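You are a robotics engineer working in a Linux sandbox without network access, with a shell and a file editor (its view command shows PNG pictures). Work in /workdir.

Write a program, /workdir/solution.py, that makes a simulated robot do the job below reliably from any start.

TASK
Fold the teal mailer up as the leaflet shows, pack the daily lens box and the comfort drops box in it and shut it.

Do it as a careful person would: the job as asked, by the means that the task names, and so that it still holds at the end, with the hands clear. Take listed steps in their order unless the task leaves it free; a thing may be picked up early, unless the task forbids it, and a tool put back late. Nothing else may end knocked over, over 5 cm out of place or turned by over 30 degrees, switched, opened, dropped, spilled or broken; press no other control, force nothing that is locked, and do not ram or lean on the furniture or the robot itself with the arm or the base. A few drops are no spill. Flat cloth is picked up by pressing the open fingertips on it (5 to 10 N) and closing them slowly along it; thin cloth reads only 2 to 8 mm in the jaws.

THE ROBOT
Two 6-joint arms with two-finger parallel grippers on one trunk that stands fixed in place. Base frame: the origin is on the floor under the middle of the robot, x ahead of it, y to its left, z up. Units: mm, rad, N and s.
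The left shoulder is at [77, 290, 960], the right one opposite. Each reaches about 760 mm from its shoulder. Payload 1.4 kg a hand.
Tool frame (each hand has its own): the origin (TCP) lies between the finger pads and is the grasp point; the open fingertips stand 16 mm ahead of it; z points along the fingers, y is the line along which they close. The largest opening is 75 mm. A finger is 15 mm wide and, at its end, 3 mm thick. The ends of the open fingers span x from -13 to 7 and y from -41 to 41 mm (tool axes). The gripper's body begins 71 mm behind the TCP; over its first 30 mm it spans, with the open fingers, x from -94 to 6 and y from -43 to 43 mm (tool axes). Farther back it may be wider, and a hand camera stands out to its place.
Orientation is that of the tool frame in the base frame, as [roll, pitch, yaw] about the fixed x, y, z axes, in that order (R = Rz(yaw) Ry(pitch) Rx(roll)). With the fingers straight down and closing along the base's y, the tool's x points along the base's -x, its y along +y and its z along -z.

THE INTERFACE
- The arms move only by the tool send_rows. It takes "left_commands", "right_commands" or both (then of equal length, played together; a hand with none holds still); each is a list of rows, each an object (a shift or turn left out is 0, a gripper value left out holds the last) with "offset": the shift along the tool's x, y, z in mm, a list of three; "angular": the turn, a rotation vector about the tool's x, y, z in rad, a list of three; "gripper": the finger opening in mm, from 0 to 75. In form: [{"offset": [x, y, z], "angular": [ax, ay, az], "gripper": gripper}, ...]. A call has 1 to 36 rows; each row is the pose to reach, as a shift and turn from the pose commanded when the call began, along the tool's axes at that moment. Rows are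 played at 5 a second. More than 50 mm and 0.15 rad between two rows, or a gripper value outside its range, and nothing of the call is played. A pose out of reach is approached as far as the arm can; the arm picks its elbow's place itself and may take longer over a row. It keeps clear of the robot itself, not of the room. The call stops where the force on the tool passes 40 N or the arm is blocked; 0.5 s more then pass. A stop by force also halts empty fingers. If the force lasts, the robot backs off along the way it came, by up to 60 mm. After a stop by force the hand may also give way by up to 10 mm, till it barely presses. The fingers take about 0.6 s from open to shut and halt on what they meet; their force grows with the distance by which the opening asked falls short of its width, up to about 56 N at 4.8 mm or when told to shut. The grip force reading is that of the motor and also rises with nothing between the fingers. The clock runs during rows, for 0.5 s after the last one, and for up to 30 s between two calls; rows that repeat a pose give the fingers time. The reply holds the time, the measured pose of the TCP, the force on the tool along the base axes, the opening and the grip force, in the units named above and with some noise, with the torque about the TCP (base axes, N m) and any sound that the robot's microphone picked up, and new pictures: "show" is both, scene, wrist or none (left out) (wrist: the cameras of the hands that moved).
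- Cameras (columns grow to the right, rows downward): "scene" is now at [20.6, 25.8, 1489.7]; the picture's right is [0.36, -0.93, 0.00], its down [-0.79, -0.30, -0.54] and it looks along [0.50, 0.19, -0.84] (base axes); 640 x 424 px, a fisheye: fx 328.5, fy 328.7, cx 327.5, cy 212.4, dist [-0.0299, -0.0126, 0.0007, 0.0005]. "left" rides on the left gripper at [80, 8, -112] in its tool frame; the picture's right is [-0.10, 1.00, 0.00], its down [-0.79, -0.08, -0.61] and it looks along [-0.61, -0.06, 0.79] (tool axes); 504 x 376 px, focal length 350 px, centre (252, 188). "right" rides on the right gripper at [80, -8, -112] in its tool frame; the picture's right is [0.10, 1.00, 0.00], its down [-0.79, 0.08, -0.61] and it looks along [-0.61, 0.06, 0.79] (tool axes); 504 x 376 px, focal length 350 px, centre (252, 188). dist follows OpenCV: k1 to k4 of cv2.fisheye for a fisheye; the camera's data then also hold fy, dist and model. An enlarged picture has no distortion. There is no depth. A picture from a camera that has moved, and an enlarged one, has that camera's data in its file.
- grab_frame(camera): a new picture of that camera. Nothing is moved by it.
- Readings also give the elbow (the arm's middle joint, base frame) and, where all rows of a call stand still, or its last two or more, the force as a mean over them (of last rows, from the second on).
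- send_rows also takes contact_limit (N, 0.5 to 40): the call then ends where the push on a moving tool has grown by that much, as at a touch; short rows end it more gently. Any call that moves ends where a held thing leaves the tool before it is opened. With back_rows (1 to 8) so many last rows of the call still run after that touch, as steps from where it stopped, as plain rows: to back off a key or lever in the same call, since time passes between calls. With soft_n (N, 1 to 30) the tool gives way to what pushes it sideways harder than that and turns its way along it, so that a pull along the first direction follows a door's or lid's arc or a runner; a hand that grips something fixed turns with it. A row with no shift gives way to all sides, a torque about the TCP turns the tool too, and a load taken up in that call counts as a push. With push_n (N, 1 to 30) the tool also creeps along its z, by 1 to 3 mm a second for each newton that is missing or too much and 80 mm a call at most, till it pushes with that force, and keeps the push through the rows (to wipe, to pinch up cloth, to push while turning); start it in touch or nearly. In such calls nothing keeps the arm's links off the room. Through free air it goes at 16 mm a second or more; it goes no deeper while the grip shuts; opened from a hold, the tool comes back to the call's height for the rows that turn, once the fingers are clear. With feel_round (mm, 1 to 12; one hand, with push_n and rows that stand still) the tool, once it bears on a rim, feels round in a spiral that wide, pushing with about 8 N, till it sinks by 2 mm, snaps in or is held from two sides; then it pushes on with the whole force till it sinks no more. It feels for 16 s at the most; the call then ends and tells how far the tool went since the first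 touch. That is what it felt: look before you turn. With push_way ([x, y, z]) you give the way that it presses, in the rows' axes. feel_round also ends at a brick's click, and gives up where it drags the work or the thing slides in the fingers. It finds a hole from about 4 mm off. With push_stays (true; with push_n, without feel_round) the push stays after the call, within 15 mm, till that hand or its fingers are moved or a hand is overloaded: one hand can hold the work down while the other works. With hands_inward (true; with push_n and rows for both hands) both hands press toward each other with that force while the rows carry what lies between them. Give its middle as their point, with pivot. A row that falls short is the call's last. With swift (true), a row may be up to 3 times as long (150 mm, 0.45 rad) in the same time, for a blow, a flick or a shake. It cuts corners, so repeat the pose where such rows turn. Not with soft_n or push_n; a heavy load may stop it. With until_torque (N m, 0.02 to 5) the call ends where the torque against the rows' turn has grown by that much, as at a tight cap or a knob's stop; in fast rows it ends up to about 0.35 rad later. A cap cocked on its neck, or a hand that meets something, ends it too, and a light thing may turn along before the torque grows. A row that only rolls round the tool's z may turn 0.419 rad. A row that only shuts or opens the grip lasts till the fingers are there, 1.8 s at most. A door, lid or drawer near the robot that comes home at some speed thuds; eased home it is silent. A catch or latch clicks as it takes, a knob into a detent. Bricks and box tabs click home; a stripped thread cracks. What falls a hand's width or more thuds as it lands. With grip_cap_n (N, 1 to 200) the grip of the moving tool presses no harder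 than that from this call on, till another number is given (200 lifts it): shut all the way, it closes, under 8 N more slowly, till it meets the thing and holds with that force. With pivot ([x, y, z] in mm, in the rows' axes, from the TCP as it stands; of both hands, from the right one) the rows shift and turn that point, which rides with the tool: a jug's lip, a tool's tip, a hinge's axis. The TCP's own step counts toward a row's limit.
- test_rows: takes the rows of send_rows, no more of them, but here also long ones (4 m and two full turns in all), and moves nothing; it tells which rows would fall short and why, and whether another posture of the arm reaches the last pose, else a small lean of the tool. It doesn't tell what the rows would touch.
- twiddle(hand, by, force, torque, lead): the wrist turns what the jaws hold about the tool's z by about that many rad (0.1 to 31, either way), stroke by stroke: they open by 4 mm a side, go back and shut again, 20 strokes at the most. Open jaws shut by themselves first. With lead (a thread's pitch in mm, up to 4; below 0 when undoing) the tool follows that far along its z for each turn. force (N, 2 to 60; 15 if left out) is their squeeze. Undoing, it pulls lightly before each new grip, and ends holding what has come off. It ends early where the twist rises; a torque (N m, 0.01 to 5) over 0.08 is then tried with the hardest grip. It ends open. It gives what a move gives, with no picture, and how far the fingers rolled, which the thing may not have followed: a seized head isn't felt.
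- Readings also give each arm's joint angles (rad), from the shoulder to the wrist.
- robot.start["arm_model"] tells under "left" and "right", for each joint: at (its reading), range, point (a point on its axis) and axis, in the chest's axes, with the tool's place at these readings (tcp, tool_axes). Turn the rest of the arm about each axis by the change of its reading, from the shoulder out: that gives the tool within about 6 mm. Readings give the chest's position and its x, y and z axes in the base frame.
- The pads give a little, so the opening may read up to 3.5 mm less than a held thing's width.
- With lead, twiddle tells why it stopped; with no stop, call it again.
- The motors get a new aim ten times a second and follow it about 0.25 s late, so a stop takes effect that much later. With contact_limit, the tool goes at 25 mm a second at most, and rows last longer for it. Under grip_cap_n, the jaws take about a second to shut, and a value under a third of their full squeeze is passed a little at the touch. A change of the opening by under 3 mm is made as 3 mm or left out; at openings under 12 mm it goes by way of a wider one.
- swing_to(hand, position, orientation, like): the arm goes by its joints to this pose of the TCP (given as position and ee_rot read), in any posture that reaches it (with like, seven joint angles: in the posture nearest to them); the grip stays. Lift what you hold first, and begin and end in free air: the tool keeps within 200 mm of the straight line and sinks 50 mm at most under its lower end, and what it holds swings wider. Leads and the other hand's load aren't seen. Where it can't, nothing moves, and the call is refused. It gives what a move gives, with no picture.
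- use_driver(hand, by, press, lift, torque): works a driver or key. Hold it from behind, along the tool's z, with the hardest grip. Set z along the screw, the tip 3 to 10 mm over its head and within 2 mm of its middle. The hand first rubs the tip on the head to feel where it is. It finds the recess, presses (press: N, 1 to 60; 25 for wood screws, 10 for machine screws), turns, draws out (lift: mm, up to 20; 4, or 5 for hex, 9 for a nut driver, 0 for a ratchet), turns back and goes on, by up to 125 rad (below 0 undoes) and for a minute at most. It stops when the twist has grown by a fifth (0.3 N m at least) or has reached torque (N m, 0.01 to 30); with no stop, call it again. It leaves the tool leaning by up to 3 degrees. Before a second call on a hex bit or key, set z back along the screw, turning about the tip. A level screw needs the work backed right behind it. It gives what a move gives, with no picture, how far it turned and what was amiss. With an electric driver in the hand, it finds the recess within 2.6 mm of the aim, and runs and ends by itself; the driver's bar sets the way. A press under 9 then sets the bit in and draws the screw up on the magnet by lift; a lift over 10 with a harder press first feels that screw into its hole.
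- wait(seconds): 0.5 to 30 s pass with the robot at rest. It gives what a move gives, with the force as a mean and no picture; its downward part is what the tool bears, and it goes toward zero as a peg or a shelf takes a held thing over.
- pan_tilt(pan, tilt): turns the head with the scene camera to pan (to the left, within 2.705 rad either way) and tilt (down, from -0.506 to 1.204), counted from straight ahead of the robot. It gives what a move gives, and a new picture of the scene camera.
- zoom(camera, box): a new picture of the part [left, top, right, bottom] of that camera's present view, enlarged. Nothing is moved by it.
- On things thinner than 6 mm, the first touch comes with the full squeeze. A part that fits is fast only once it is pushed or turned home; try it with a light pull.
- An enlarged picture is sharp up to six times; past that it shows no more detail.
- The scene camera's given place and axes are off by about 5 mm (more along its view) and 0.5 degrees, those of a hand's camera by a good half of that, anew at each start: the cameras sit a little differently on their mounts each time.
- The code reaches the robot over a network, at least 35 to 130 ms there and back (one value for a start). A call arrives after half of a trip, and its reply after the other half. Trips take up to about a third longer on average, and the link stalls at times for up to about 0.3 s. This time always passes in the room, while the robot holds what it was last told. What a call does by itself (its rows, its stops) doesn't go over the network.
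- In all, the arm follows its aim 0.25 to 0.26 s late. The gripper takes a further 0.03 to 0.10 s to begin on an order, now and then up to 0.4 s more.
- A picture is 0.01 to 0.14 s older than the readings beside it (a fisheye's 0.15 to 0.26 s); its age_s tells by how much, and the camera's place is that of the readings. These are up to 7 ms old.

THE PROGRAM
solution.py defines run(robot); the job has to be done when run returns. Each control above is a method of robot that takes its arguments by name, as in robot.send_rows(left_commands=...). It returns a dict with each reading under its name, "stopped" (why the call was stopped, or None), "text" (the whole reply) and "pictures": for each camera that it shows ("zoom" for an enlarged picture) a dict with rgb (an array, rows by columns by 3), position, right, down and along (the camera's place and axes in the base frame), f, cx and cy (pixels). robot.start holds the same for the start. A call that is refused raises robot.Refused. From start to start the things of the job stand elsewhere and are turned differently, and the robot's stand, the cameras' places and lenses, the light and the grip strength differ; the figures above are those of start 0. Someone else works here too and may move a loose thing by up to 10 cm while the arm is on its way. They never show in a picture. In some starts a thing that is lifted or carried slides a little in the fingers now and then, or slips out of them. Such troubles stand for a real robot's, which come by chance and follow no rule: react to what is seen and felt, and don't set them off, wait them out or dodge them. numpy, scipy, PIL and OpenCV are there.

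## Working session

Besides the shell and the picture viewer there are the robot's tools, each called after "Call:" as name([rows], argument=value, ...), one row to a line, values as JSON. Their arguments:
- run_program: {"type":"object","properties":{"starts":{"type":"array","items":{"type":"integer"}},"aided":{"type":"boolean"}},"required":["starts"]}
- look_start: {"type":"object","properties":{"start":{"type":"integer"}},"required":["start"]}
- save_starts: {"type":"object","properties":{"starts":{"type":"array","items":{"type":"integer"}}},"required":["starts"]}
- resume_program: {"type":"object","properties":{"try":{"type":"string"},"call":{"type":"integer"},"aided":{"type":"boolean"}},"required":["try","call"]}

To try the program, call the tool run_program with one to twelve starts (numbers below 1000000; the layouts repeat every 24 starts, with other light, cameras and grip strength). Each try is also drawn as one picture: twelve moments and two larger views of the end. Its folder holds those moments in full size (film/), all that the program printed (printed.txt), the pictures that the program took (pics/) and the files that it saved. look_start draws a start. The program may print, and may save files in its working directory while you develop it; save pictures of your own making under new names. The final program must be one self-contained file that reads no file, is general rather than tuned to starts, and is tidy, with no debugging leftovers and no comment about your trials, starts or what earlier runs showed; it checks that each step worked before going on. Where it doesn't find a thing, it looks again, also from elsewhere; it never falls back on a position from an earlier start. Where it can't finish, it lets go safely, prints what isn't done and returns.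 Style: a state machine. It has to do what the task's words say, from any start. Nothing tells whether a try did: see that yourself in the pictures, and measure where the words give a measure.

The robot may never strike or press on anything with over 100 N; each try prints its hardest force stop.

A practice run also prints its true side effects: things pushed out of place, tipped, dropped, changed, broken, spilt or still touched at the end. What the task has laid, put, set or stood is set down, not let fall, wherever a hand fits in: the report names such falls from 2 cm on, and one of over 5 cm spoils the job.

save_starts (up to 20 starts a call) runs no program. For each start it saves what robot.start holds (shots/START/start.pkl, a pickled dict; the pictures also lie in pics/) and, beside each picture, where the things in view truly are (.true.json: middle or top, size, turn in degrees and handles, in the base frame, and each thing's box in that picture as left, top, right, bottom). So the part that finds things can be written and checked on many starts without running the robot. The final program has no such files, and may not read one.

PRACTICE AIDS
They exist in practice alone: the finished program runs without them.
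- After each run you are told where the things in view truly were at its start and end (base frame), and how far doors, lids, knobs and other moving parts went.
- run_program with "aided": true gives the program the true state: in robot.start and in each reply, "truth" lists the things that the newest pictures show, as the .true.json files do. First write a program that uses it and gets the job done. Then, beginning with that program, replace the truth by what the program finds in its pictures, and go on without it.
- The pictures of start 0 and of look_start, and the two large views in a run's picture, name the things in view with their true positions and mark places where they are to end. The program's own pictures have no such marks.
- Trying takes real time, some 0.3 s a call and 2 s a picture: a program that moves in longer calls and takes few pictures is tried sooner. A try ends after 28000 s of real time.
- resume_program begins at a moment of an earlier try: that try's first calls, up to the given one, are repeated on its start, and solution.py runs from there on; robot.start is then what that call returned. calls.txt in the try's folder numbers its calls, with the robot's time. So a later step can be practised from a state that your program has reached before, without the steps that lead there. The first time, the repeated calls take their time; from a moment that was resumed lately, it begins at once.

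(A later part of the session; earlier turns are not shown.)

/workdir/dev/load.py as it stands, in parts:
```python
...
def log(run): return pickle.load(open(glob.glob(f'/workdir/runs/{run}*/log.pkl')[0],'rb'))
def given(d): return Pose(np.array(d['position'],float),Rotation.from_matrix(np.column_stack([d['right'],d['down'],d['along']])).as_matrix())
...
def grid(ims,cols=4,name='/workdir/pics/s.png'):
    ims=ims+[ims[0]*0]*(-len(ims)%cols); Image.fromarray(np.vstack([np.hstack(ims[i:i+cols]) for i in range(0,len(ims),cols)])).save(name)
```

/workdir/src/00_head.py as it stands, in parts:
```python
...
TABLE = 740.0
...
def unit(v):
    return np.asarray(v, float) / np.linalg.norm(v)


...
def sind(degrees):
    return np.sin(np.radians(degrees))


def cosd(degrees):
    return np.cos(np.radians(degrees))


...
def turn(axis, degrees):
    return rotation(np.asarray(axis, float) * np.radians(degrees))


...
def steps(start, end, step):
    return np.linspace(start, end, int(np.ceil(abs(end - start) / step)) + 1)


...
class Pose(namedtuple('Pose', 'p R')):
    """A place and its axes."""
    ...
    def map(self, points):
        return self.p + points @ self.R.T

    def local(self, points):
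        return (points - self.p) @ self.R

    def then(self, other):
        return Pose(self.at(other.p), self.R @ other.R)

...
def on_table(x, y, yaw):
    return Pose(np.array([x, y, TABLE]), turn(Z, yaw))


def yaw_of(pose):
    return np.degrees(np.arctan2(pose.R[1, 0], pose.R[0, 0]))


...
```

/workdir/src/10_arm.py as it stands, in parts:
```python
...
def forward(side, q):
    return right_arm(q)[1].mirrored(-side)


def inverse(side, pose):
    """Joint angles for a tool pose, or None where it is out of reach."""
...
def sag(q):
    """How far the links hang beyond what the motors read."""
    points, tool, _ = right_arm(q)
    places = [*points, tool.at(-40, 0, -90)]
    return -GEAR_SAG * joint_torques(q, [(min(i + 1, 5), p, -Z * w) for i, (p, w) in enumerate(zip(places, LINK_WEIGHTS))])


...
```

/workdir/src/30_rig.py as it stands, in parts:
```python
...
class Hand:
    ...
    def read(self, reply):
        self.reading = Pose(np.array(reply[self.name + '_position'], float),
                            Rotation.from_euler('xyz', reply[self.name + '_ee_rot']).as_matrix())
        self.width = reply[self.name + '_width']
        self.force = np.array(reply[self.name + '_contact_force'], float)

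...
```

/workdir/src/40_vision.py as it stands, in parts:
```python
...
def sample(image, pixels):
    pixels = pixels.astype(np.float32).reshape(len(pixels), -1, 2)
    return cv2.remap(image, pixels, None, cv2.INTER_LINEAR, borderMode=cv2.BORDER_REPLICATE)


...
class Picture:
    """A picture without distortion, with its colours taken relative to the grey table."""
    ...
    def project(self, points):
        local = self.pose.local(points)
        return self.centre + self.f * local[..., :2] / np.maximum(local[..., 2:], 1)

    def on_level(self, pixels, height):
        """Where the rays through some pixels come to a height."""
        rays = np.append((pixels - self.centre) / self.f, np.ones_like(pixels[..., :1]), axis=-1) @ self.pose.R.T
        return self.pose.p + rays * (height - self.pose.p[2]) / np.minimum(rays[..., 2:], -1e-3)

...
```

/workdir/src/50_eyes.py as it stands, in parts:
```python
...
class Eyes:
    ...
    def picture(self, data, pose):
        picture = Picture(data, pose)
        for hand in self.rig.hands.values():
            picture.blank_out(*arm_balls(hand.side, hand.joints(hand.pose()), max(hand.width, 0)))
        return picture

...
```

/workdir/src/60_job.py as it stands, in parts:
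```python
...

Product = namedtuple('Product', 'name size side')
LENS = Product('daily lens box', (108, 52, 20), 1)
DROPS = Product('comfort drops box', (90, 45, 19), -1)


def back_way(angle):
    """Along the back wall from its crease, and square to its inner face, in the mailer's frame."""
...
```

```bash
cd /workdir; cat src/62_close.py; cat dev/aid.py dev/w_survey.py dev/mk.sh dev/mock.py dev/load.py
```

```text
    # ------------------------------------------------------------ packing

    def inside_lid(self, side, angle, push=0.0):
        """The hand of that side with its fingertips against the inner face of the lid."""
        spot, inward = outer_face('lid', {'back': 90, 'lid': angle}, 200, 35)
        axes = leaning(*(np.interp(angle, [-45, -20, 0], row) for row in ([-30, -25, -21], [55, 61, 70], [160, 158, 155])))
        return self.on_side(Way(touching(spot + CARD * inward, axes, -inward), 0, -inward * push), side)

    def open_lid(self, side):
        """Bends the lid back, out of the wrists' way, while the other hand holds the front wall."""
        rig, worker = self.rig, self.rig.hands[side]
        start = self.inside_lid(side, 14).pose
        self.travel(worker, start, 0)
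        rig.strive(worker, [self.inside_lid(side, angle, np.clip(-angle / 4, 0, 3)) for angle in steps(7, -42, 7)], 6, stride=3)
        self.note('opened')
        rig.wait(3)
        rig.ease(worker, [self.inside_lid(side, angle) for angle in steps(-42, 0, 7)])
        self.mailer = self.mailer.folded({'lid': -22})

    def pack(self, product, floor):
        """Takes a product by its long sides and sets it down in the mailer, on a floor of that height."""
        rig, hand = self.rig, self.rig.hands[product.side]
        grasp = placing(np.array([0, 17, 4]), leaning(0, 0, 90), (1.5, 0, 16)).mirrored(hand.side)
        found = self.find(product)
        choices = [found.then(Pose(np.zeros(3), turn(Z, half))).then(grasp) for half in (0, 180)]
        pose = max(choices, key=lambda pose: joint_margin(hand.side, pose))
        self.hover(hand, pose, 75, 45)
        rig.settle(hand)
        rig.move(hand, pose, pace=12)
        rig.settle(hand, tolerance=1.5)
        rig.set_grip(hand, 0, grip_cap_n=10)
        rig.wait(1)
        self.note('gripped')
        self.lift(hand, by=Z * 40)
        goal = self.mailer.pose.then(grasp.shifted(np.array([4, 0, floor])))
        self.travel(hand, goal.shifted(Z * (92 - floor)))
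        rig.settle(hand)
        self.note('over')
        rig.move(hand, goal.shifted(Z * 8), pace=15)
        rig.settle(hand)
        rig.move(hand, goal, pace=4, hold=1)
        self.note('down')
        rig.set_grip(hand, product.size[1] + 9, grip_cap_n=200)
        self.lift(hand, by=Z * (80 - floor))
        self.park(hand)

    # ------------------------------------------------------------ wings and tuck

    def behind_wing(self, side, angle, push=0.0):
        """The hand of that side with its fingertips against the outer face of a wing."""
        axes = leaning(*(np.interp(angle, [-30, 0, 40, 80, 115, 150], row) for row in WING_LEANS))
        spot, inward = outer_face(('wing', 1), {'back': 90, 'lid': self.mailer.angles['lid'], ('wing', 1): max(angle, 0)}, 176, 114)
        return self.on_side(Way(touching(spot + min(angle, 0) * 0.7 * inward, axes, inward), 0, inward * push), side)

    def crease_wing(self, side):
        """Folds a wing far in, so that it springs back to about square, while the other hand holds the front wall."""
        rig, worker = self.rig, self.rig.hands[side]
        start = self.behind_wing(side, -30).pose
        self.travel(worker, start.shifted(self.way(0, 30 * side, 5)), 0)
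        rig.move(worker, start, pace=15)
        rig.go({worker: [self.behind_wing(side, angle, np.clip(angle / 6, 0, 3)) for angle in steps(-30, 20, 8)]})
        self.note('20')
        rig.strive(worker, [self.behind_wing(side, angle, 4) for angle in steps(28, 152, 8)], 9, stride=3)
        self.note('over')
        rig.wait(6)
        rig.ease(worker, [self.behind_wing(side, angle) for angle in steps(150, 60, 8)])
        self.lift(worker, by=self.way(-5, 30 * side, 10))
        self.mailer = self.mailer.folded({('wing', side): 88})
        self.note('sprung')

    def astride_tuck(self, side, lid, tuck):
        """The hand of that side with a corner of the tuck between its fingers."""
        frame = Mailer(ORIGIN, {'back': 90, 'lid': lid, 'tuck': tuck}).frames()['tuck']
        return self.placed(frame.then(placing(np.array([250, 48, CARD / 2]), pointing([-sind(32), -cosd(32), 0], Z))), side)

    def crease_tuck(self, side):
        """Pinches the tuck and bends it in, then draws the lid upright by it, while the other hand holds the front wall."""
        rig, worker = self.rig, self.rig.hands[side]
        lid = self.mailer.angles['lid']
        pose = self.astride_tuck(side, lid, 0)
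        self.travel(worker, pose.shifted(self.way(0, 36 * side, 0)), 45)
        rig.move(worker, pose, pace=15)
        rig.settle(worker)
        rig.set_grip(worker, 0)
        self.note('pinched')
        rig.strive(worker, [Way(self.astride_tuck(side, np.interp(tuck, [0, 102], [lid, -25]), tuck)) for tuck in steps(8, 102, 8)], 6, stride=4)
        self.note('bent')
        rig.wait(2)
        rig.strive(worker, [Way(self.astride_tuck(side, -25 + 31 * share, 102 - 40 * share)) for share in steps(0.2, 1, 0.2)], 6, stride=3)
        self.note('up')
        rig.wait(5)
        rig.ease(worker, [Way(self.astride_tuck(side, 6 - 12 * share, 62 - 7 * share)) for share in steps(0, 1, 0.25)])
        rig.set_grip(worker, 40)
        self.lift(worker, by=self.way(0, 45 * side, 0))
        self.mailer = self.mailer.folded({'lid': -6, 'tuck': 55})

    # ------------------------------------------------------------ shutting

    def astride_corner(self, side, lid, tuck, reach):
        """The hand of that side with one fingertip on the tuck, so far from its crease, and the other on or over the lid."""
        angles = {'back': 90, 'lid': lid, 'tuck': tuck}
        on_tuck, on_lid = outer_face('tuck', angles, 219.5 + reach, -15)[0], outer_face('lid', angles, 117.5 + LID_REACH, -15)[0]
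        span = on_lid - on_tuck
        tilt, grip = max(np.degrees(np.arctan2(span[2], span[0])), -6), np.linalg.norm(span)
        push = np.array([np.interp(lid, [30, 60], [-0.5, 1.5]), 0, -3.5]) * np.clip((lid - self.mailer.angles['lid']) / 12, 0, 1)
        return self.on_side(Way(placing(on_tuck, across_lid(tilt), (7, -grip / 2, 16)), grip, push), side)

    def on_lid(self, side, lid, tilt, grip):
        """The hand of that side with its far fingertip on the lid."""
        spot, inward = outer_face('lid', {'back': 90, 'lid': lid}, 117.5 + LID_REACH, -15)
        return self.on_side(Way(placing(spot, across_lid(tilt), (7, grip / 2, 16)), grip, 3 * inward), side)

    def behind_back_wall(self, side, push=0.0):
        """The hand of that side with its fingertips behind the back wall."""
        return self.on_side(Way(touching(np.array([55.5, 15, 50]), leaning(-97, 68, 180), -X), 0, -X * push), side)

    def shut_lid(self, side):
        """Swings the lid down with its tuck bent far enough to pass inside the front wall, and presses it home."""
        rig, worker, helper = self.rig, self.rig.hands[side], self.rig.hands[-side]
        lid, tuck = self.mailer.angles['lid'], self.mailer.angles['tuck']
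        stop = self.behind_back_wall(-side).pose
        self.travel(helper, stop.shifted(self.way(25, -40 * side, 10)), 0)
        rig.go({helper: [Way(stop.shifted(self.way(8, 0, 0))), Way(stop.shifted(self.way(1, 0, 0)))]}, pace=12)
        start = self.astride_corner(side, lid, tuck, 25)
        self.hover(worker, start.pose, start.grip)
        rig.move(worker, start.pose.shifted(Z * 5), pace=12)
        rig.settle(worker, helper)
        for a, b in pairs([(lid, tuck, 25), (lid + 14, 68, 25), (26, 66, 28), (34, 68, 37), (38, 92, 37), (43, 112, 37),
                           (58, 114, 36), (67, 106, 30)]):
            corners = between(a, b, 4)
            rig.strive(worker, [self.astride_corner(side, *corner) for corner in corners], 8,
                       helper=[self.behind_back_wall(-side, np.interp(corner[0], [43, 58], [0, 1])) for corner in corners])
            self.note('%d,%d' % b[:2])
        rig.go({worker: [self.on_lid(side, *corner) for corner in ((68, 32, 38), (70, 18, 46), (72, 8, 54))],
                helper: [Way(stop)]}, pace=4)
        self.note('in')
        rig.strive(worker, [self.on_lid(side, angle, 8, 54) for angle in steps(74, 92, 3)], 12)
        self.note('pressed')
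        rig.wait(12)
        self.lift(worker, by=self.way(-10, 30 * side, 110))
        self.lift(helper, by=self.way(25, -40 * side, 10))
        self.mailer = self.mailer.folded({'lid': 90, 'tuck': 90})
        self.note('shut')
# ======== dev harness
import pickle, traceback, json
np.set_printoptions(precision=1, suppress=True, linewidth=200)
CAL0={-1:([-8.1,-13.0,6.0,-23.8,-14.4,30.2],[-3.5,2.2,2.3,-6.9,-3.1,0.4]),1:([14.7,-6.8,2.9,-30.1,40.4,42.7],[0.7,0.1,-0.7,-3.7,-3.6,-1.8])}
def tname(n):
    n=n[12:]
    for w,s in (('left ',1),('right ',-1)):
        if n.startswith(w): return ({'outer wall':'outer','inner wall':'inner','wall top':'top','lid wing':'wing'}.get(n[len(w):],n[len(w):]),s)
    return {'front wall':'front','back wall':'back','tuck flap':'tuck'}.get(n,n)
def short(k): return k if isinstance(k,str) else 'LR'[k[1]<0]+''.join(w[0] for w in k[0].split())
def things(t): return (t.get('things',[]) if isinstance(t,dict) else t) or []
def pix(c,P):
    d=np.asarray(P,float)-c['position']; x,y,z=d@c['right'],d@c['down'],d@c['along']
    if c.get('model')=='fisheye':
        r=np.hypot(x,y)+1e-9; t=np.arctan2(r,z); k=c['dist']; td=t*(1+k[0]*t**2+k[1]*t**4+k[2]*t**6+k[3]*t**8)
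        return np.array([c['cx']+c['f']*td*x/r,c['cy']+c['fy']*td*y/r])
    return np.array([c['cx']+c['f']*x/z,c['cy']+c['f']*y/z])
def tpose(truth):
    t=[t for t in truth if t['name']=='teal mailer']
    if not t: return None,None
    t=t[0]; return Pose(np.array([*t['centre'][:2],740.]),turn(Z,(t['yaw']+180)%180-90)),t
PRODS=[]; DIGITS=0; QUIET=[]
def tline(truth):
    p,t=tpose(truth); s='' if t is None else 'M(%d,%d,%d) y%d t%d '%(*t['centre'],(t['yaw']+180)%180-90,t['tilt'])
    return s+' '.join(sorted('%s=%.*f'%(short(tname(t['name'])),DIGITS,t['now']) for t in truth if 'now' in t and abs(t['now'])>1.5 and not any(w in t['name'] for w in QUIET)))+''.join(' %s(%d,%d,%d) y%d t%d'%(t['name'][:5],*t['centre'],t['yaw'],t['tilt']) for t in truth if t['name'][:5] in PRODS)
class Dev(Job):
    def __init__(s,robot):
        Job.__init__(s,robot); s.shots=[]; s.robot=robot; s.scene=None; s.log=[]
    def setup(s,anchor=True):
        for side,(q,m) in CAL0.items():
            h=s.rig.hands[side]; h.offsets=np.array(q)/1000; h.mount=np.array(m); h.forget()
            if anchor: s.rig.anchor(h)
        s.edge=Pose(np.array([290.,0,740]),np.eye(3))
        s.scene=s.rig.take(s.robot.pan_tilt(pan=-0.1,tilt=1.15))['pictures']['scene']
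    def zoom(s,half=None):
        half=half or getattr(s,'half',95)
        c=np.array([420,0,790.]) if s.mailer is None else s.mailer.pose.at(20,0,50); x,y=pix(s.scene,c)
        r=s.robot.zoom(camera='scene',box=[x-half*4/3,y-half,x+half*4/3,y+half]); return r['pictures']['zoom'],things(r.get('truth'))
    def keep(s,tag,pic,truth):
        s.shots.append((tag,pic['rgb'])); s.log.append(dict(tag=tag,pic=pic,truth=truth,hands={k:(h.pose(),h.width) for k,h in s.rig.hands.items()},
        state={k:(tuple(h.command),(tuple(h.aim.pose),h.aim.grip,h.aim.push),h.trim,h.slack,h.grip,h.offsets,h.mount) for k,h in s.rig.hands.items()},
        mailer=None if s.mailer is None else (tuple(s.mailer.pose),dict(s.mailer.angles)),clock=s.rig.reply.get('clock'),scene={k:v for k,v in s.scene.items() if k!='rgb'}))
    def restore(s,run,tag,i=-1):
        x=[x for x in pickle.load(open('/workdir/runs/%s/log.pkl'%run,'rb')) if x['tag']==tag][i]; s.edge=Pose(np.array([290.,0,740]),np.eye(3)); s.scene=x['scene']
        for k,(c,a,*r) in x['state'].items():
            h=s.rig.hands[k]; h.command=Pose(*c); h.aim=Way(Pose(*a[0]),*a[1:]); h.trim,h.slack,h.grip,h.offsets,h.mount=r
            if type(s.robot).__name__=='Mock': s.robot.put(h.name,h.command); h.read(s.robot.rep())
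        s.mailer=Mailer(Pose(*x['mailer'][0]),x['mailer'][1])
    def note(s,tag,cam=None):
        if cam is None: pic,t=s.zoom()
        else: r=s.robot.grab_frame(camera=cam); pic,t=r['pictures'][cam],things(r.get('truth'))
        s.keep(tag,pic,t); out=[]
        for h in (s.left,s.right):
            if np.linalg.norm(h.aim.pose.p-PARKED.mirrored(h.side).p)>5: out.append('%s e%s F%s w%.0f'%(h.name[0],np.round(h.pose().at(TIP)-h.aim.pose.at(TIP)).astype(int),np.round(h.force).astype(int),h.width)+('' if not h.aim.push.any() else ' P%s'%np.round(h.aim.push).astype(int)))
        print(tag+':',tline(t),'|',' '.join(out)); return t
    def update(s,t):
        p,m=tpose(t)
        if s.mailer is None: s.mailer=Mailer(p)
        s.mailer=Mailer(p or s.mailer.pose,{**s.mailer.angles,**{tname(x['name']):x['now'] for x in t if 'now' in x and x['name'].startswith('teal')}})
    def look(s):
        t=s.note('look'); s.update(t)
        if tpose(t)[0] is None: s.update(s.note('look','left'))
    def find(s,product):
        if type(s.robot).__name__=='Mock': c,yaw={1:((450,282),140),-1:((468,-362),-164)}[product.side]
        else:
            t=[t for t in things(s.robot.grab_frame(camera='scene').get('truth')) if t['name']==product.name][0]; c,yaw=t['centre'][:2],t['yaw']
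        return Pose(np.array([*c,740.]),turn(Z,yaw-90))
    def sheet(s,cols=4,w=400):
        from PIL import Image
        sh=[x for x in s.shots if x[0]!='look' or x is s.shots[-1]][-16:]; hh=w*3//4; im=np.zeros((-(-len(sh)//cols)*hh,cols*w,3),np.uint8)
        for i,(tag,x) in enumerate(sh):
            x=(255*(cv2.resize(x,(w,hh),interpolation=cv2.INTER_AREA)/255.)**0.75).astype(np.uint8); cv2.putText(x,tag,(5,20),0,0.6,(255,255,0),2)
            im[i//cols*hh:i//cols*hh+hh,i%cols*w:i%cols*w+w]=x
        Image.fromarray(im).save('sheet.png')
_take=Rig.take
def take(s,reply):
    t=[l[:150] for l in reply.get('text','').split('\n') if l.strip() and not l.startswith(('left_','right_','clock','chest','head pan','stopped','left joints','right joints')) and 'times; it has' not in l]
    if t: print('SOUND',t)
    if reply.get('stopped'): print('STOP',reply['stopped'][:70])
    return _take(s,reply)
Rig.take=take
def run(robot):
    d=Dev(robot)
    try: work(d)
    except Exception as e:
        print('ERR',[(f.name,f.lineno) for f in traceback.extract_tb(e.__traceback__)][1:],repr(e)[:500])
        if type(robot).__name__=='Mock': raise
        d.note('err')
    finally:
        if d.shots: d.sheet(); pickle.dump([dict(x,hands={k:(tuple(v[0]),v[1]) for k,v in x['hands'].items()}) for x in d.log],open('log.pkl','wb'))
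def work(d):
    rig=d.rig; R=d.robot; L=[]
    def save(tag,r,cam,**k): L.append(dict(tag=tag,pic=r['pictures'][cam],truth=things(r.get('truth')),hands={s:(tuple(h.reading),h.width) for s,h in rig.hands.items()},**k))
    z0,g0=R.zoom,R.grab_frame
    class W:
        def __getattr__(s,k): return getattr(R,k)
        def zoom(s,**k): r=z0(**k); save('zoom',r,'zoom'); return r
        def grab_frame(s,**k): r=g0(**k); save(k['camera'],r,k['camera']); return r
    rig.robot=W(); eyes=Eyes(rig); d.scene=eyes.scene
    try:
        for h in rig.hands.values(): rig.anchor(h)
        for h in rig.hands.values(): rig.travel(h,PARKED.mirrored(h.side),[],0); rig.anchor(h)
        wide=eyes.from_head([[290,-450,740],[290,450,740],[720,0,740]],10)
        m=locate(Mailer(on_table(450,0,0)),wide,200,steps(-60,60,5))
        p=eyes.from_head(m.corners(),30); m=locate(m,p,24,(-3,0,3)); m,q=refine(m,p,[],(20,20,8,.7,.7,10),(16,10,6,4,3,3)); eyes.level(m.pose); blank=levelled(m.pose); d.mailer=Mailer(blank)
        T=tpose(L[-1]['truth'])[0]; print('q',round(q,2),'seen-true',m.pose.p-T.p,round(yaw_of(blank)-yaw_of(T),1))
        B=[]
        for h in rig.hands.values():
            for P in calibration_views(h.side,blank):
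                d.travel(h,P,0); rig.go({h:[h.aim]},hold=1); b=eyes.bearing(h,blank); B+=[b] if b else []
            d.park(h)
        print(len(B),'misfit',round(eyes.calibrate(B),2),'t',rig.reply['clock'])
        for h in rig.hands.values(): h.forget(); rig.anchor(h); print(h.name,h.offsets*1000,h.mount.p)
        p=eyes.from_head(m.corners(),30); m,q=refine(Mailer(blank),p,[],(20,20,.5,.3,.3,10),(16,10,6,4,3,3)); T=tpose(L[-1]['truth'])[0]; print('cal-true',m.pose.p-T.p,round(yaw_of(m.pose)-yaw_of(T),1)); d.mailer=m
        L[-1]['fix']=tuple(eyes.fix); L[-1]['cal']={s:(h.offsets,tuple(h.mount)) for s,h in rig.hands.items()}
        eyes.from_head([[290,-250,740],[290,250,740]],40); L[-1]['tag']='edge'
        for pr in (LENS,DROPS):
            f=d.find(pr); eyes.from_head(f.p,110); L[-1]['tag']='prod'; h=rig.hands[pr.side]
            grasp = placing(np.array([0, 17, 4]), leaning(0, 0, 90), (1.5, 0, 16)).mirrored(h.side)
            pose=max([f.then(Pose(np.zeros(3), turn(Z, half))).then(grasp) for half in (0, 180)],key=lambda pose: joint_margin(h.side, pose))
            d.hover(h,pose,75,70); rig.settle(h); eyes.from_hand(h); L[-1]['tag']='hover'; d.park(h)
        for h in rig.hands.values():
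            e=[]
            for sp,ax in (((0,150,35),leaning(-90,30,180)),((20,170,45),leaning(-90,55,170)),((-60,140,35),leaning(-60,20,100))):
                P=d.placed(placing(np.array(sp,float),ax),h.side)
                if joint_margin(h.side,P)<0.1: continue
                d.travel(h,P,0); rig.settle(h); p=eyes.from_hand(h); L[-1]['tag']='test'; s,q=refine(m,p,[],(5,5,5,1,1,1),(10,6,4,3,3),True); tip=h.pose().at(TIP); e.append(np.round(s.pose.at(m.pose.local(tip))-tip,1).tolist()+[round(float(q),2)])
            print('test',h.name,e); d.park(h)
    finally: pickle.dump(L,open('survey.pkl','wb'))
#!/bin/bash
# usage: mk.sh  (work() on stdin)
cd /workdir; cat > dev/work.py; cat src/[0-8]*.py dev/aid.py dev/work.py > solution.py; python3 -m py_compile solution.py
python3 dev/mock.py 2>&1 | tail -${1:-7}
# dry run: kinematic robot; truth echoes the program's own belief (or dev.MOCK state)
import sys,pickle,numpy as np,copy,os,io,contextlib,time,json,glob
os.chdir('/tmp'); ns={}; exec(open('/workdir/solution.py').read(),ns)
from scipy.spatial.transform import Rotation as Rot
Pose=ns['Pose']
class Mock:
    Refused=RuntimeError; mock=1
    def __init__(s,n):
        s.start=pickle.load(open(f'/workdir/shots/{n}/start.pkl','rb')); s.st=copy.deepcopy(s.start); s.n=0; s.t=0
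        s.st['pictures']['zoom']=s.st['pictures']['left']; s.st['text']=''; s.trace=[]
    def rep(s): s.n+=1; s.st['clock']=round(s.t,1); return dict(s.st)
    def put(s,h,P): s.st[h+'_position']=list(P.p); s.st[h+'_ee_rot']=list(Rot.from_matrix(P.R).as_euler('xyz'))
    def send_rows(s,left_commands=None,right_commands=None,**kw):
        for h,rows in (('left',left_commands),('right',right_commands)):
            if not rows: continue
            assert len(rows)<=36; P=Q=Pose(np.array(s.st[h+'_position']),Rot.from_euler('xyz',s.st[h+'_ee_rot']).as_matrix())
            for r in rows:
                N=Pose(P.at(r['offset']),P.R@ns['rotation'](r['angular'])); d,a=Q.gap(N); assert d<=50 and a<=0.15,(d,a); Q=N
                assert 0<=r['gripper']<=75; s.st[h+'_width']=r['gripper']
            s.put(h,Q)
        B={sd:ns['arm_balls'](sd,ns['inverse'](sd,Pose(np.array(s.st[h+'_position']),Rot.from_euler('xyz',s.st[h+'_ee_rot']).as_matrix())),s.st[h+'_width']) for h,sd in (('left',1),('right',-1))}
        g=(np.linalg.norm(B[1][0][:,None]-B[-1][0],axis=2)-B[1][1][:,None]-B[-1][1]).min(); b=min((np.linalg.norm(np.maximum(abs(c-[40,0,880])-[112,405,13],0),axis=1)-r).min() for c,r in B.values())
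        if min(g,b)<10:
            f=[x for x in __import__('traceback').extract_stack() if x.filename=='<string>'][2]; W[f.name,f.lineno]=np.minimum(W.get((f.name,f.lineno),99),[round(g),round(b)])
        s.t+=0.5+0.2*len(left_commands or right_commands); return s.rep()
    def swing_to(s,hand,position,orientation,like=None): s.st[hand+'_position']=position; s.st[hand+'_ee_rot']=orientation; return s.rep()
    def __getattr__(s,k): return lambda **kw: s.rep()
W={}; m=Mock(0); D=ns['Dev']
def look(s):
    if s.mailer is None:
        o,y,a=ns.get('MOCK',((461,-58),4,{})); s.mailer=ns['Mailer'](Pose(np.array([*o,740.]),ns['turn'](ns['Z'],y)),a)
        for h in s.rig.hands.values():
            if a: m.put(h.name,h.order(ns['Way'](ns['PARKED'].mirrored(h.side)))); s.rig.take(m.rep()); h.forget()
D.look=look; D.update=lambda s,t:None
t=time.time()
with contextlib.redirect_stdout(io.StringIO()): ns['run'](m)
print('mock ok',m.n,'calls',round(m.t),'s; cpu',round(time.time()-t,1))
if W: print('tight (arms, body):',W)
import glob,pickle,time,sys,os
os.environ['OMP_NUM_THREADS']='1'
exec(''.join(open(f).read() for f in sorted(glob.glob('/workdir/src/[0-8]*.py')))+open('/workdir/dev/aid.py').read())
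from PIL import Image
def log(run): return pickle.load(open(glob.glob(f'/workdir/runs/{run}*/log.pkl')[0],'rb'))
def given(d): return Pose(np.array(d['position'],float),Rotation.from_matrix(np.column_stack([d['right'],d['down'],d['along']])).as_matrix())
def overlay(m,p,crop=True,size=480):
    im=np.clip(255*(p.rgb/1.3)**0.7,0,255).astype(np.uint8); im=(im*(0.6+0.4*p.clear[...,None])).astype(np.uint8)
    pa,pl,w=Sight(m,p).borders(); F=list(m.frames().values()); px=p.project(np.array([F[k].at(x) for k,x in zip(pa,pl)]))
    c=(px.min(0)+px.max(0))/2; h=(px.max(0)-px.min(0)).max()/2+25; k=size/2/h
    im=cv2.warpAffine(im,np.array([[k,0,size/2-k*c[0]],[0,k,size/2-k*c[1]]]),(size,size))
    for q in (px-c)*k+size/2: cv2.circle(im,(int(q[0]*8),int(q[1]*8)),8,(255,0,0),-1,cv2.LINE_AA,3)
    return im
def grid(ims,cols=4,name='/workdir/pics/s.png'):
    ims=ims+[ims[0]*0]*(-len(ims)%cols); Image.fromarray(np.vstack([np.hstack(ims[i:i+cols]) for i in range(0,len(ims),cols)])).save(name)
```

```bash
cd /workdir; cat > dev/s1.py <<'E'
exec(open('/workdir/dev/load.py').read())
ims=[]
for n in (0,1,4,11):
    L=pickle.load(open(f'runs/052_start{n}/survey.pkl','rb'))
    print(n,[(x['tag'],x['pic']['rgb'].shape[:2]) for x in L if x['tag'] not in('left','right')])
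    for x in [L[0]]+[x for x in L if x['tag'] in ('prod','hover')]:
        im=x['pic']['rgb']; k=300/max(im.shape); im=cv2.resize(im,None,fx=k,fy=k,interpolation=cv2.INTER_AREA); o=np.zeros((300,300,3),np.uint8); o[:im.shape[0],:im.shape[1]]=im; ims.append(o)
grid(ims,5)
print(L[0]['truth'][:30:6])
E
python3 dev/s1.py
```

```text
0 [('zoom', (640, 640)), ('zoom', (640, 640)), ('zoom', (640, 640)), ('edge', (640, 640)), ('prod', (640, 640)), ('hover', (376, 504)), ('prod', (640, 640)), ('hover', (376, 504)), ('test', (376, 504)), ('test', (376, 504)), ('test', (376, 504)), ('test', (376, 504)), ('test', (376, 504)), ('test', (376, 504))]
1 [('zoom', (640, 640)), ('zoom', (640, 640)), ('zoom', (640, 640)), ('edge', (640, 640)), ('prod', (640, 640)), ('hover', (376, 504)), ('prod', (640, 640)), ('hover', (376, 504)), ('test', (376, 504)), ('test', (376, 504)), ('test', (376, 504)), ('test', (376, 504))]
4 [('zoom', (640, 640)), ('zoom', (640, 640)), ('zoom', (640, 640)), ('edge', (640, 640)), ('prod', (640, 640)), ('hover', (376, 504)), ('prod', (640, 640)), ('hover', (376, 504)), ('test', (376, 504)), ('test', (376, 504)), ('test', (376, 504)), ('test', (376, 504)), ('test', (376, 504)), ('test', (376, 504))]
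11 [('zoom', (640, 640)), ('zoom', (640, 640)), ('zoom', (640, 640)), ('edge', (640, 640)), ('prod', (640, 640)), ('hover', (376, 504)), ('prod', (640, 640)), ('hover', (376, 504)), ('test', (376, 504)), ('test', (376, 504)), ('test', (376, 504)), ('test', (376, 504)), ('test', (376, 504)), ('test', (376, 504))]
[{'name': 'teal mailer', 'centre': [413.0, 138.0, 741.0], 'size': [176.0, 108.0, 3.0], 'yaw': -85.0, 'tilt': 0, 'foot_top_z': [740.0, 743.0]}, {'name': 'teal mailer left front ear', 'centre': [320.0, 239.0, 741.0], 'handles': [[322.0, 258.0, 741.0]], 'moves': 'turns', 'axis': [1.0, 0.09, 0.0], 'pivot': [320.0, 215.0, 741.0], 'now': -0.0, 'shut_open': [90.0, 0.0]}, {'name': 'mailing box', 'centre': [644.0, -346.0, 770.0], 'size': [200.0, 140.0, 60.0], 'yaw': 11.0, 'tilt': 0, 'foot_top_z': [740.0, 800.0]}]
```

View /workdir/pics/s.png

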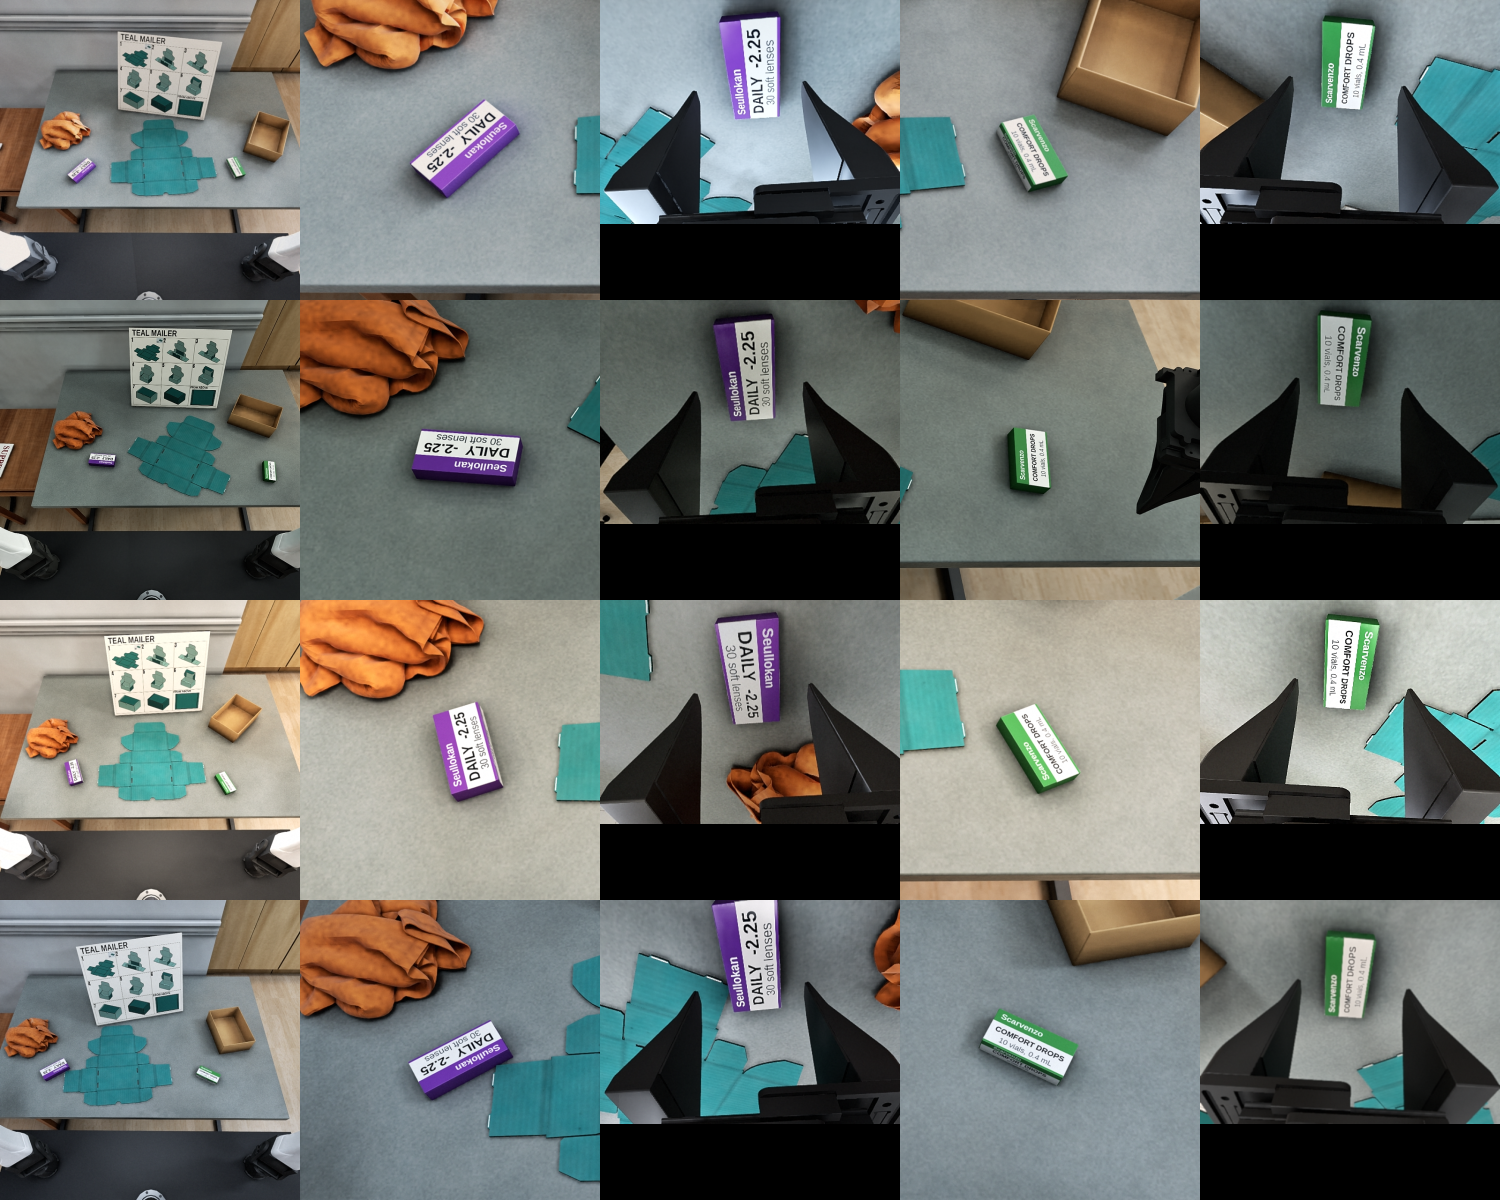

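```bash
cd /workdir; cat > dev/s2.py <<'E'
exec(open('/workdir/dev/load.py').read())
ims=[]
for n in (0,1,4,11):
    L=pickle.load(open(f'runs/052_start{n}/survey.pkl','rb'))
    for x,pr in zip([x for x in L if x['tag'] in ('prod',)],(LENS,DROPS)):
        t=[t for t in x['truth'] if t['name']==pr.name][0]; print(n,t['centre'],t['size'],t['yaw'])
        p=Picture(x['pic'],given(x['pic'])); P=on_table(*t['centre'][:2],t['yaw'])
        g=np.mgrid[-75:75:0.4,-75:75:0.4]; pts=P.map(np.stack([g[1],-g[0],g[0]*0+pr.size[2]],-1))
        ims.append(cv2.remap(x['pic']['rgb'],p.project(pts).astype(np.float32),None,cv2.INTER_CUBIC))
grid(ims,4)
E
python3 dev/s2.py
```

```text
0 [450.0, 282.0, 750.0] [108.0, 52.0, 20.0] 140.0
0 [468.0, -362.0, 749.0] [90.0, 45.0, 19.0] -164.0
1 [498.0, 208.0, 750.0] [108.0, 52.0, 20.0] 85.0
1 [438.0, -487.0, 749.0] [90.0, 45.0, 19.0] -11.0
4 [433.0, 316.0, 750.0] [108.0, 52.0, 20.0] 20.0
4 [380.0, -301.0, 749.0] [90.0, 45.0, 19.0] 22.0
11 [445.0, 401.0, 750.0] [108.0, 52.0, 20.0] 125.0
11 [424.0, -233.0, 749.0] [90.0, 45.0, 19.0] -119.0
```

View /workdir/pics/s.png

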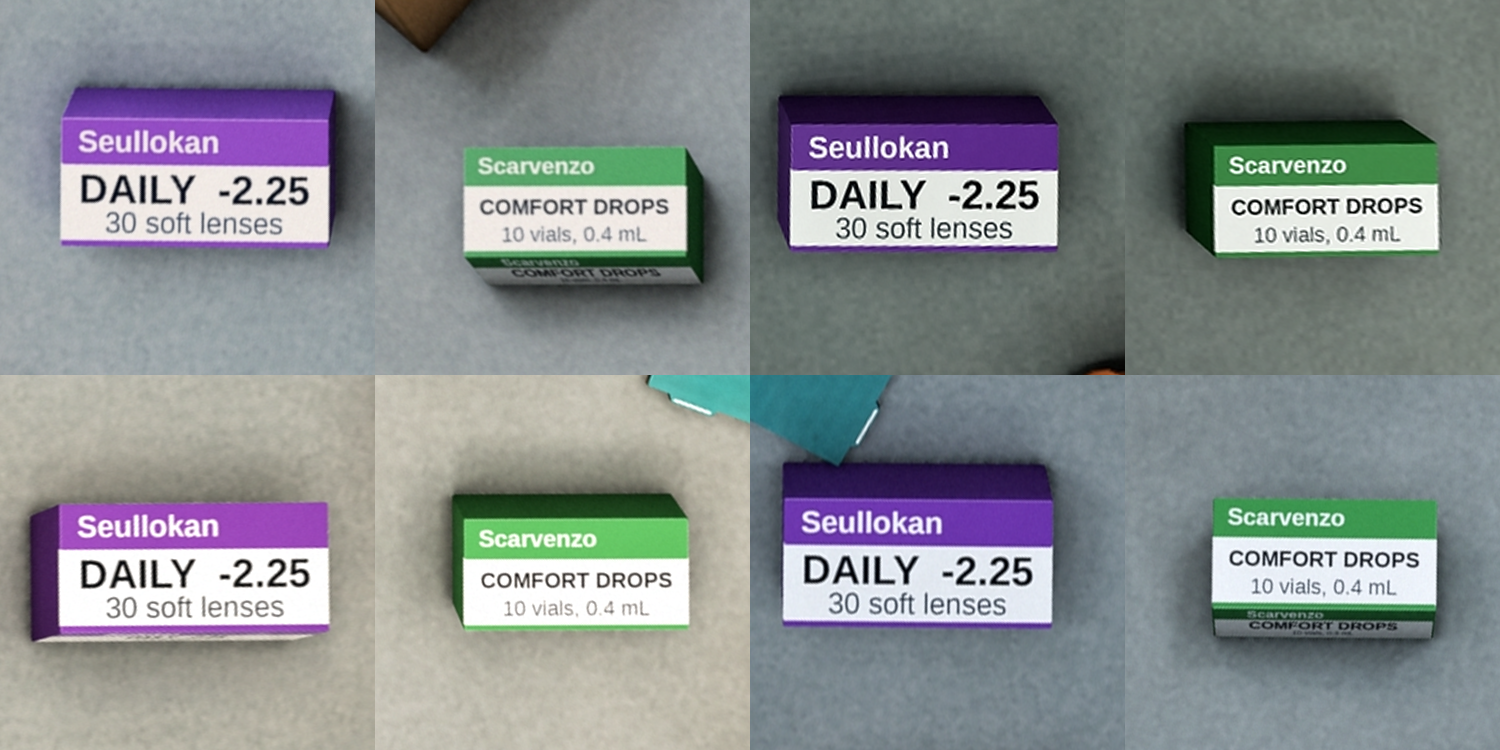

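```bash
cd /workdir; cat > src/45_things.py <<'E'


Product = namedtuple('Product', 'name size side colour')
LENS = Product('daily lens box', (108, 52, 20), 1, lambda red, green, blue: np.minimum(blue, 2 * red) - green)
DROPS = Product('comfort drops box', (90, 45, 19), -1, lambda red, green, blue: green - np.maximum(red, blue))


def print_probes(size):
    """Points on a product's coloured print, each with its share of the area as a vector square to the face."""
    length, width, height = size
    points, areas = [], []
    for low, high, normal in (((-0.5, 0.14, 1), (0.5, 0.5, 1), Z), ((-0.5, -0.5, 1), (0.5, -0.46, 1), Z),
                              ((-0.5, -0.5, 0.64), (0.5, -0.5, 1), -Y), ((-0.5, 0.5, 0), (0.5, 0.5, 1), Y),
                              ((-0.5, -0.5, 0), (-0.5, 0.5, 1), -X), ((0.5, -0.5, 0), (0.5, 0.5, 1), X)):
        span = np.subtract(high, low) * size
        counts = np.maximum(np.round(span / 2), 1).astype(int)
        points.append(np.multiply(low, size) + (np.indices(counts).reshape(3, -1).T + 0.5) * span / counts)
        areas.append(np.tile(normal * span[span > 0].prod() / counts.prod(), (counts.prod(), 1)))
    return np.vstack(points), np.vstack(areas)


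def find_product(product, picture, level=TABLE):
    """The pose of a product that lies flat at some height, with its x along its length. None if it does not show."""
    vivid = product.colour(*cv2.split(picture.rgb)) / (picture.rgb.max(2) + 0.1)
    evidence = np.clip((vivid - 0.2) / 0.12, -1, 1) * picture.clear
    points, areas = print_probes(product.size)

    def posed(x):
        return Pose(np.array([x[0], x[1], level]), turn(Z, x[2]))

    def shown(x):
        pose = posed(x)
        return picture.project(pose.map(points)), np.maximum(areas @ unit(pose.local(picture.pose.p)), 0)

    def cover(x):
        pixels, weights = shown(x)
        return weights @ sample(evidence, pixels)[:, 0]

    def centred(spot, yaw):
        pixels, weights = shown([*spot[:2], yaw])
        return np.array([*(2 * spot - picture.on_level(weights @ pixels / weights.sum(), spot[2]))[:2], yaw])

    _, _, stats, middles = cv2.connectedComponentsWithStats(np.uint8(cv2.dilate(evidence, np.ones((5, 5))) > 0))
    spots = picture.on_level(middles[1:][np.argsort(-stats[1:, cv2.CC_STAT_AREA])[:3]], level + product.size[2])
    guesses = sorted((centred(spot, yaw) for spot in spots for yaw in range(0, 360, 10)), key=cover)[-4:]
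    best = max((climb(cover, guess, (8, 4, 2, 1, 0.5)) for guess in guesses), key=cover, default=None)
    return posed(best) if best is not None and cover(best) > 0.45 * shown(best)[1].sum() else None


def climb(score, x, strides):
    """The nearest peak of a function, found in ever smaller strides."""
    for stride in strides:
        for _ in range(12):
            best = max([x, *(x + stride * np.eye(len(x))), *(x - stride * np.eye(len(x)))], key=score)
            if best is x:
                break
            x = best
    return x


def find_edge(picture):
    """The table's front edge, with its x axis pointing on to the table. None if it does not show."""
    along = np.arange(-260, 261, 8.0)
    across = np.arange(235, 350, 0.5)
    light = np.log(picture.rgb.mean(2) + 0.02)
    choices = []
    for yaw in steps(-6, 6, 0.25):
        pixels = picture.project(on_table(0, 0, yaw).map(np.stack(np.broadcast_arrays(across[:, None], along, 0), axis=-1)))
        profile = sample(light, pixels)
        rises = np.percentile(profile[6:] - profile[:-6], 35, axis=1)
        grey = np.median(np.abs(sample(picture.rgb, pixels) - 1).max(2), axis=1) < 0.4
        rises[~np.convolve(grey, np.ones(30), 'full')[38:len(rises) + 38].astype(bool) ] = 0
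        choices.append((rises.max(), across[np.argmax(rises) + 3], yaw))
    rise, distance, yaw = max(choices)
    return on_table(distance * cosd(yaw), distance * sind(yaw), yaw) if rise > 0.15 else None
E
python3 - <<'E'
import re
s=open('/workdir/src/60_job.py').read()
s=s.replace('''Product = namedtuple('Product', 'name size side')
LENS = Product('daily lens box', (108, 52, 20), 1)
DROPS = Product('comfort drops box', (90, 45, 19), -1)


''','\n')
open('/workdir/src/60_job.py','w').write(s)
E
cat > dev/s3.py <<'E'
exec(open('/workdir/dev/load.py').read())
ims=[]
for n in (0,1,4,11):
    L=pickle.load(open(f'runs/052_start{n}/survey.pkl','rb')); c=[x for x in L if 'fix' in x][0]; fix=Pose(*c['fix'])
    print(n,[ (t['name'][:5],t['centre']) for t in L[0]['truth'] if 'box' in t['name'] or 'shirt' in t['name']])
    for i,pr in enumerate((LENS,DROPS)):
        out=[]
        for x in (L[0],[x for x in L if x['tag']=='prod'][i],[x for x in L if x['tag']=='hover'][i]):
            t=[t for t in x['truth'] if t['name']==pr.name][0]
            if x['tag']=='hover':
                q=inverse(pr.side,Pose(*x['hands'][pr.side][0])); o,m=c['cal'][pr.side]; P=forward(pr.side,q+o+sag(q)).then(Pose(*m))
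            else: P=fix.then(given(x['pic']))
            t0=time.time(); f=find_product(pr,Picture(x['pic'],P))
            out.append(None if f is None else ((f.p[:2]-t['centre'][:2]).round(1).tolist(),round(float((yaw_of(f)-t['yaw']+180)%360-180),1),round(time.time()-t0,2)))
        print(' ',pr.name[:5],out)
    x=[x for x in L if x['tag']=='edge'][0]; p=Picture(x['pic'],fix.then(given(x['pic'])))
    g=np.mgrid[350:200:-0.5,300:-300:-0.5]; im=cv2.remap(x['pic']['rgb'],p.project(np.stack([g[0],g[1],g[0]*0+740],-1)).astype(np.float32),None,cv2.INTER_CUBIC); ims.append(im)
grid(ims,1)
E
python3 dev/s3.py
```

```text
0 [('daily', [450.0, 282.0, 750.0]), ('comfo', [468.0, -362.0, 749.0]), ('maili', [617.0, -518.0, 770.0]), ('orang', [652.0, 387.0, 768.0])]
  daily [([6.8, -2.2], -0.5, 0.18), ([6.6, -2.7], -0.5, 0.16), ([4.6, 0.7], -1.0, 0.09)]
  comfo [None, ([4.5, 1.9], -0.0, 0.08), ([2.6, -0.2], 0.5, 0.06)]
1 [('daily', [498.0, 208.0, 750.0]), ('comfo', [438.0, -487.0, 749.0]), ('orang', [652.0, 337.0, 768.0])]
  daily [([-1.9, -7.5], -1.0, 0.11), ([-2.7, -8.1], -0.5, 0.09), ([-3.0, -3.8], -0.5, 0.07)]
  comfo [([-5.3, -1.8], 0.0, 0.07), ([-4.5, -2.1], 0.0, 0.08), ([-7.2, -8.5], 0.5, 0.07)]
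4 [('daily', [433.0, 316.0, 750.0]), ('comfo', [380.0, -301.0, 749.0]), ('orang', [602.0, 437.0, 768.0])]
  daily [([4.0, -2.5], 0.0, 0.09), ([3.5, -3.3], 0.0, 0.09), ([0.0, 1.0], 0.0, 0.06)]
  comfo [None, ([1.8, 1.1], 0.0, 0.07), ([0.1, -2.9], 0.5, 0.06)]
11 [('daily', [445.0, 401.0, 750.0]), ('comfo', [424.0, -233.0, 749.0]), ('orang', [602.0, 537.0, 768.0]), ('maili', [644.0, -346.0, 770.0])]
  daily [([-4.5, 7.4], 0.5, 0.09), ([-5.2, 6.8], 1.0, 0.1), ([-6.2, 10.9], 0.5, 0.07)]
  comfo [None, None, ([7.3, 6.4], 1.0, 0.06)]
```

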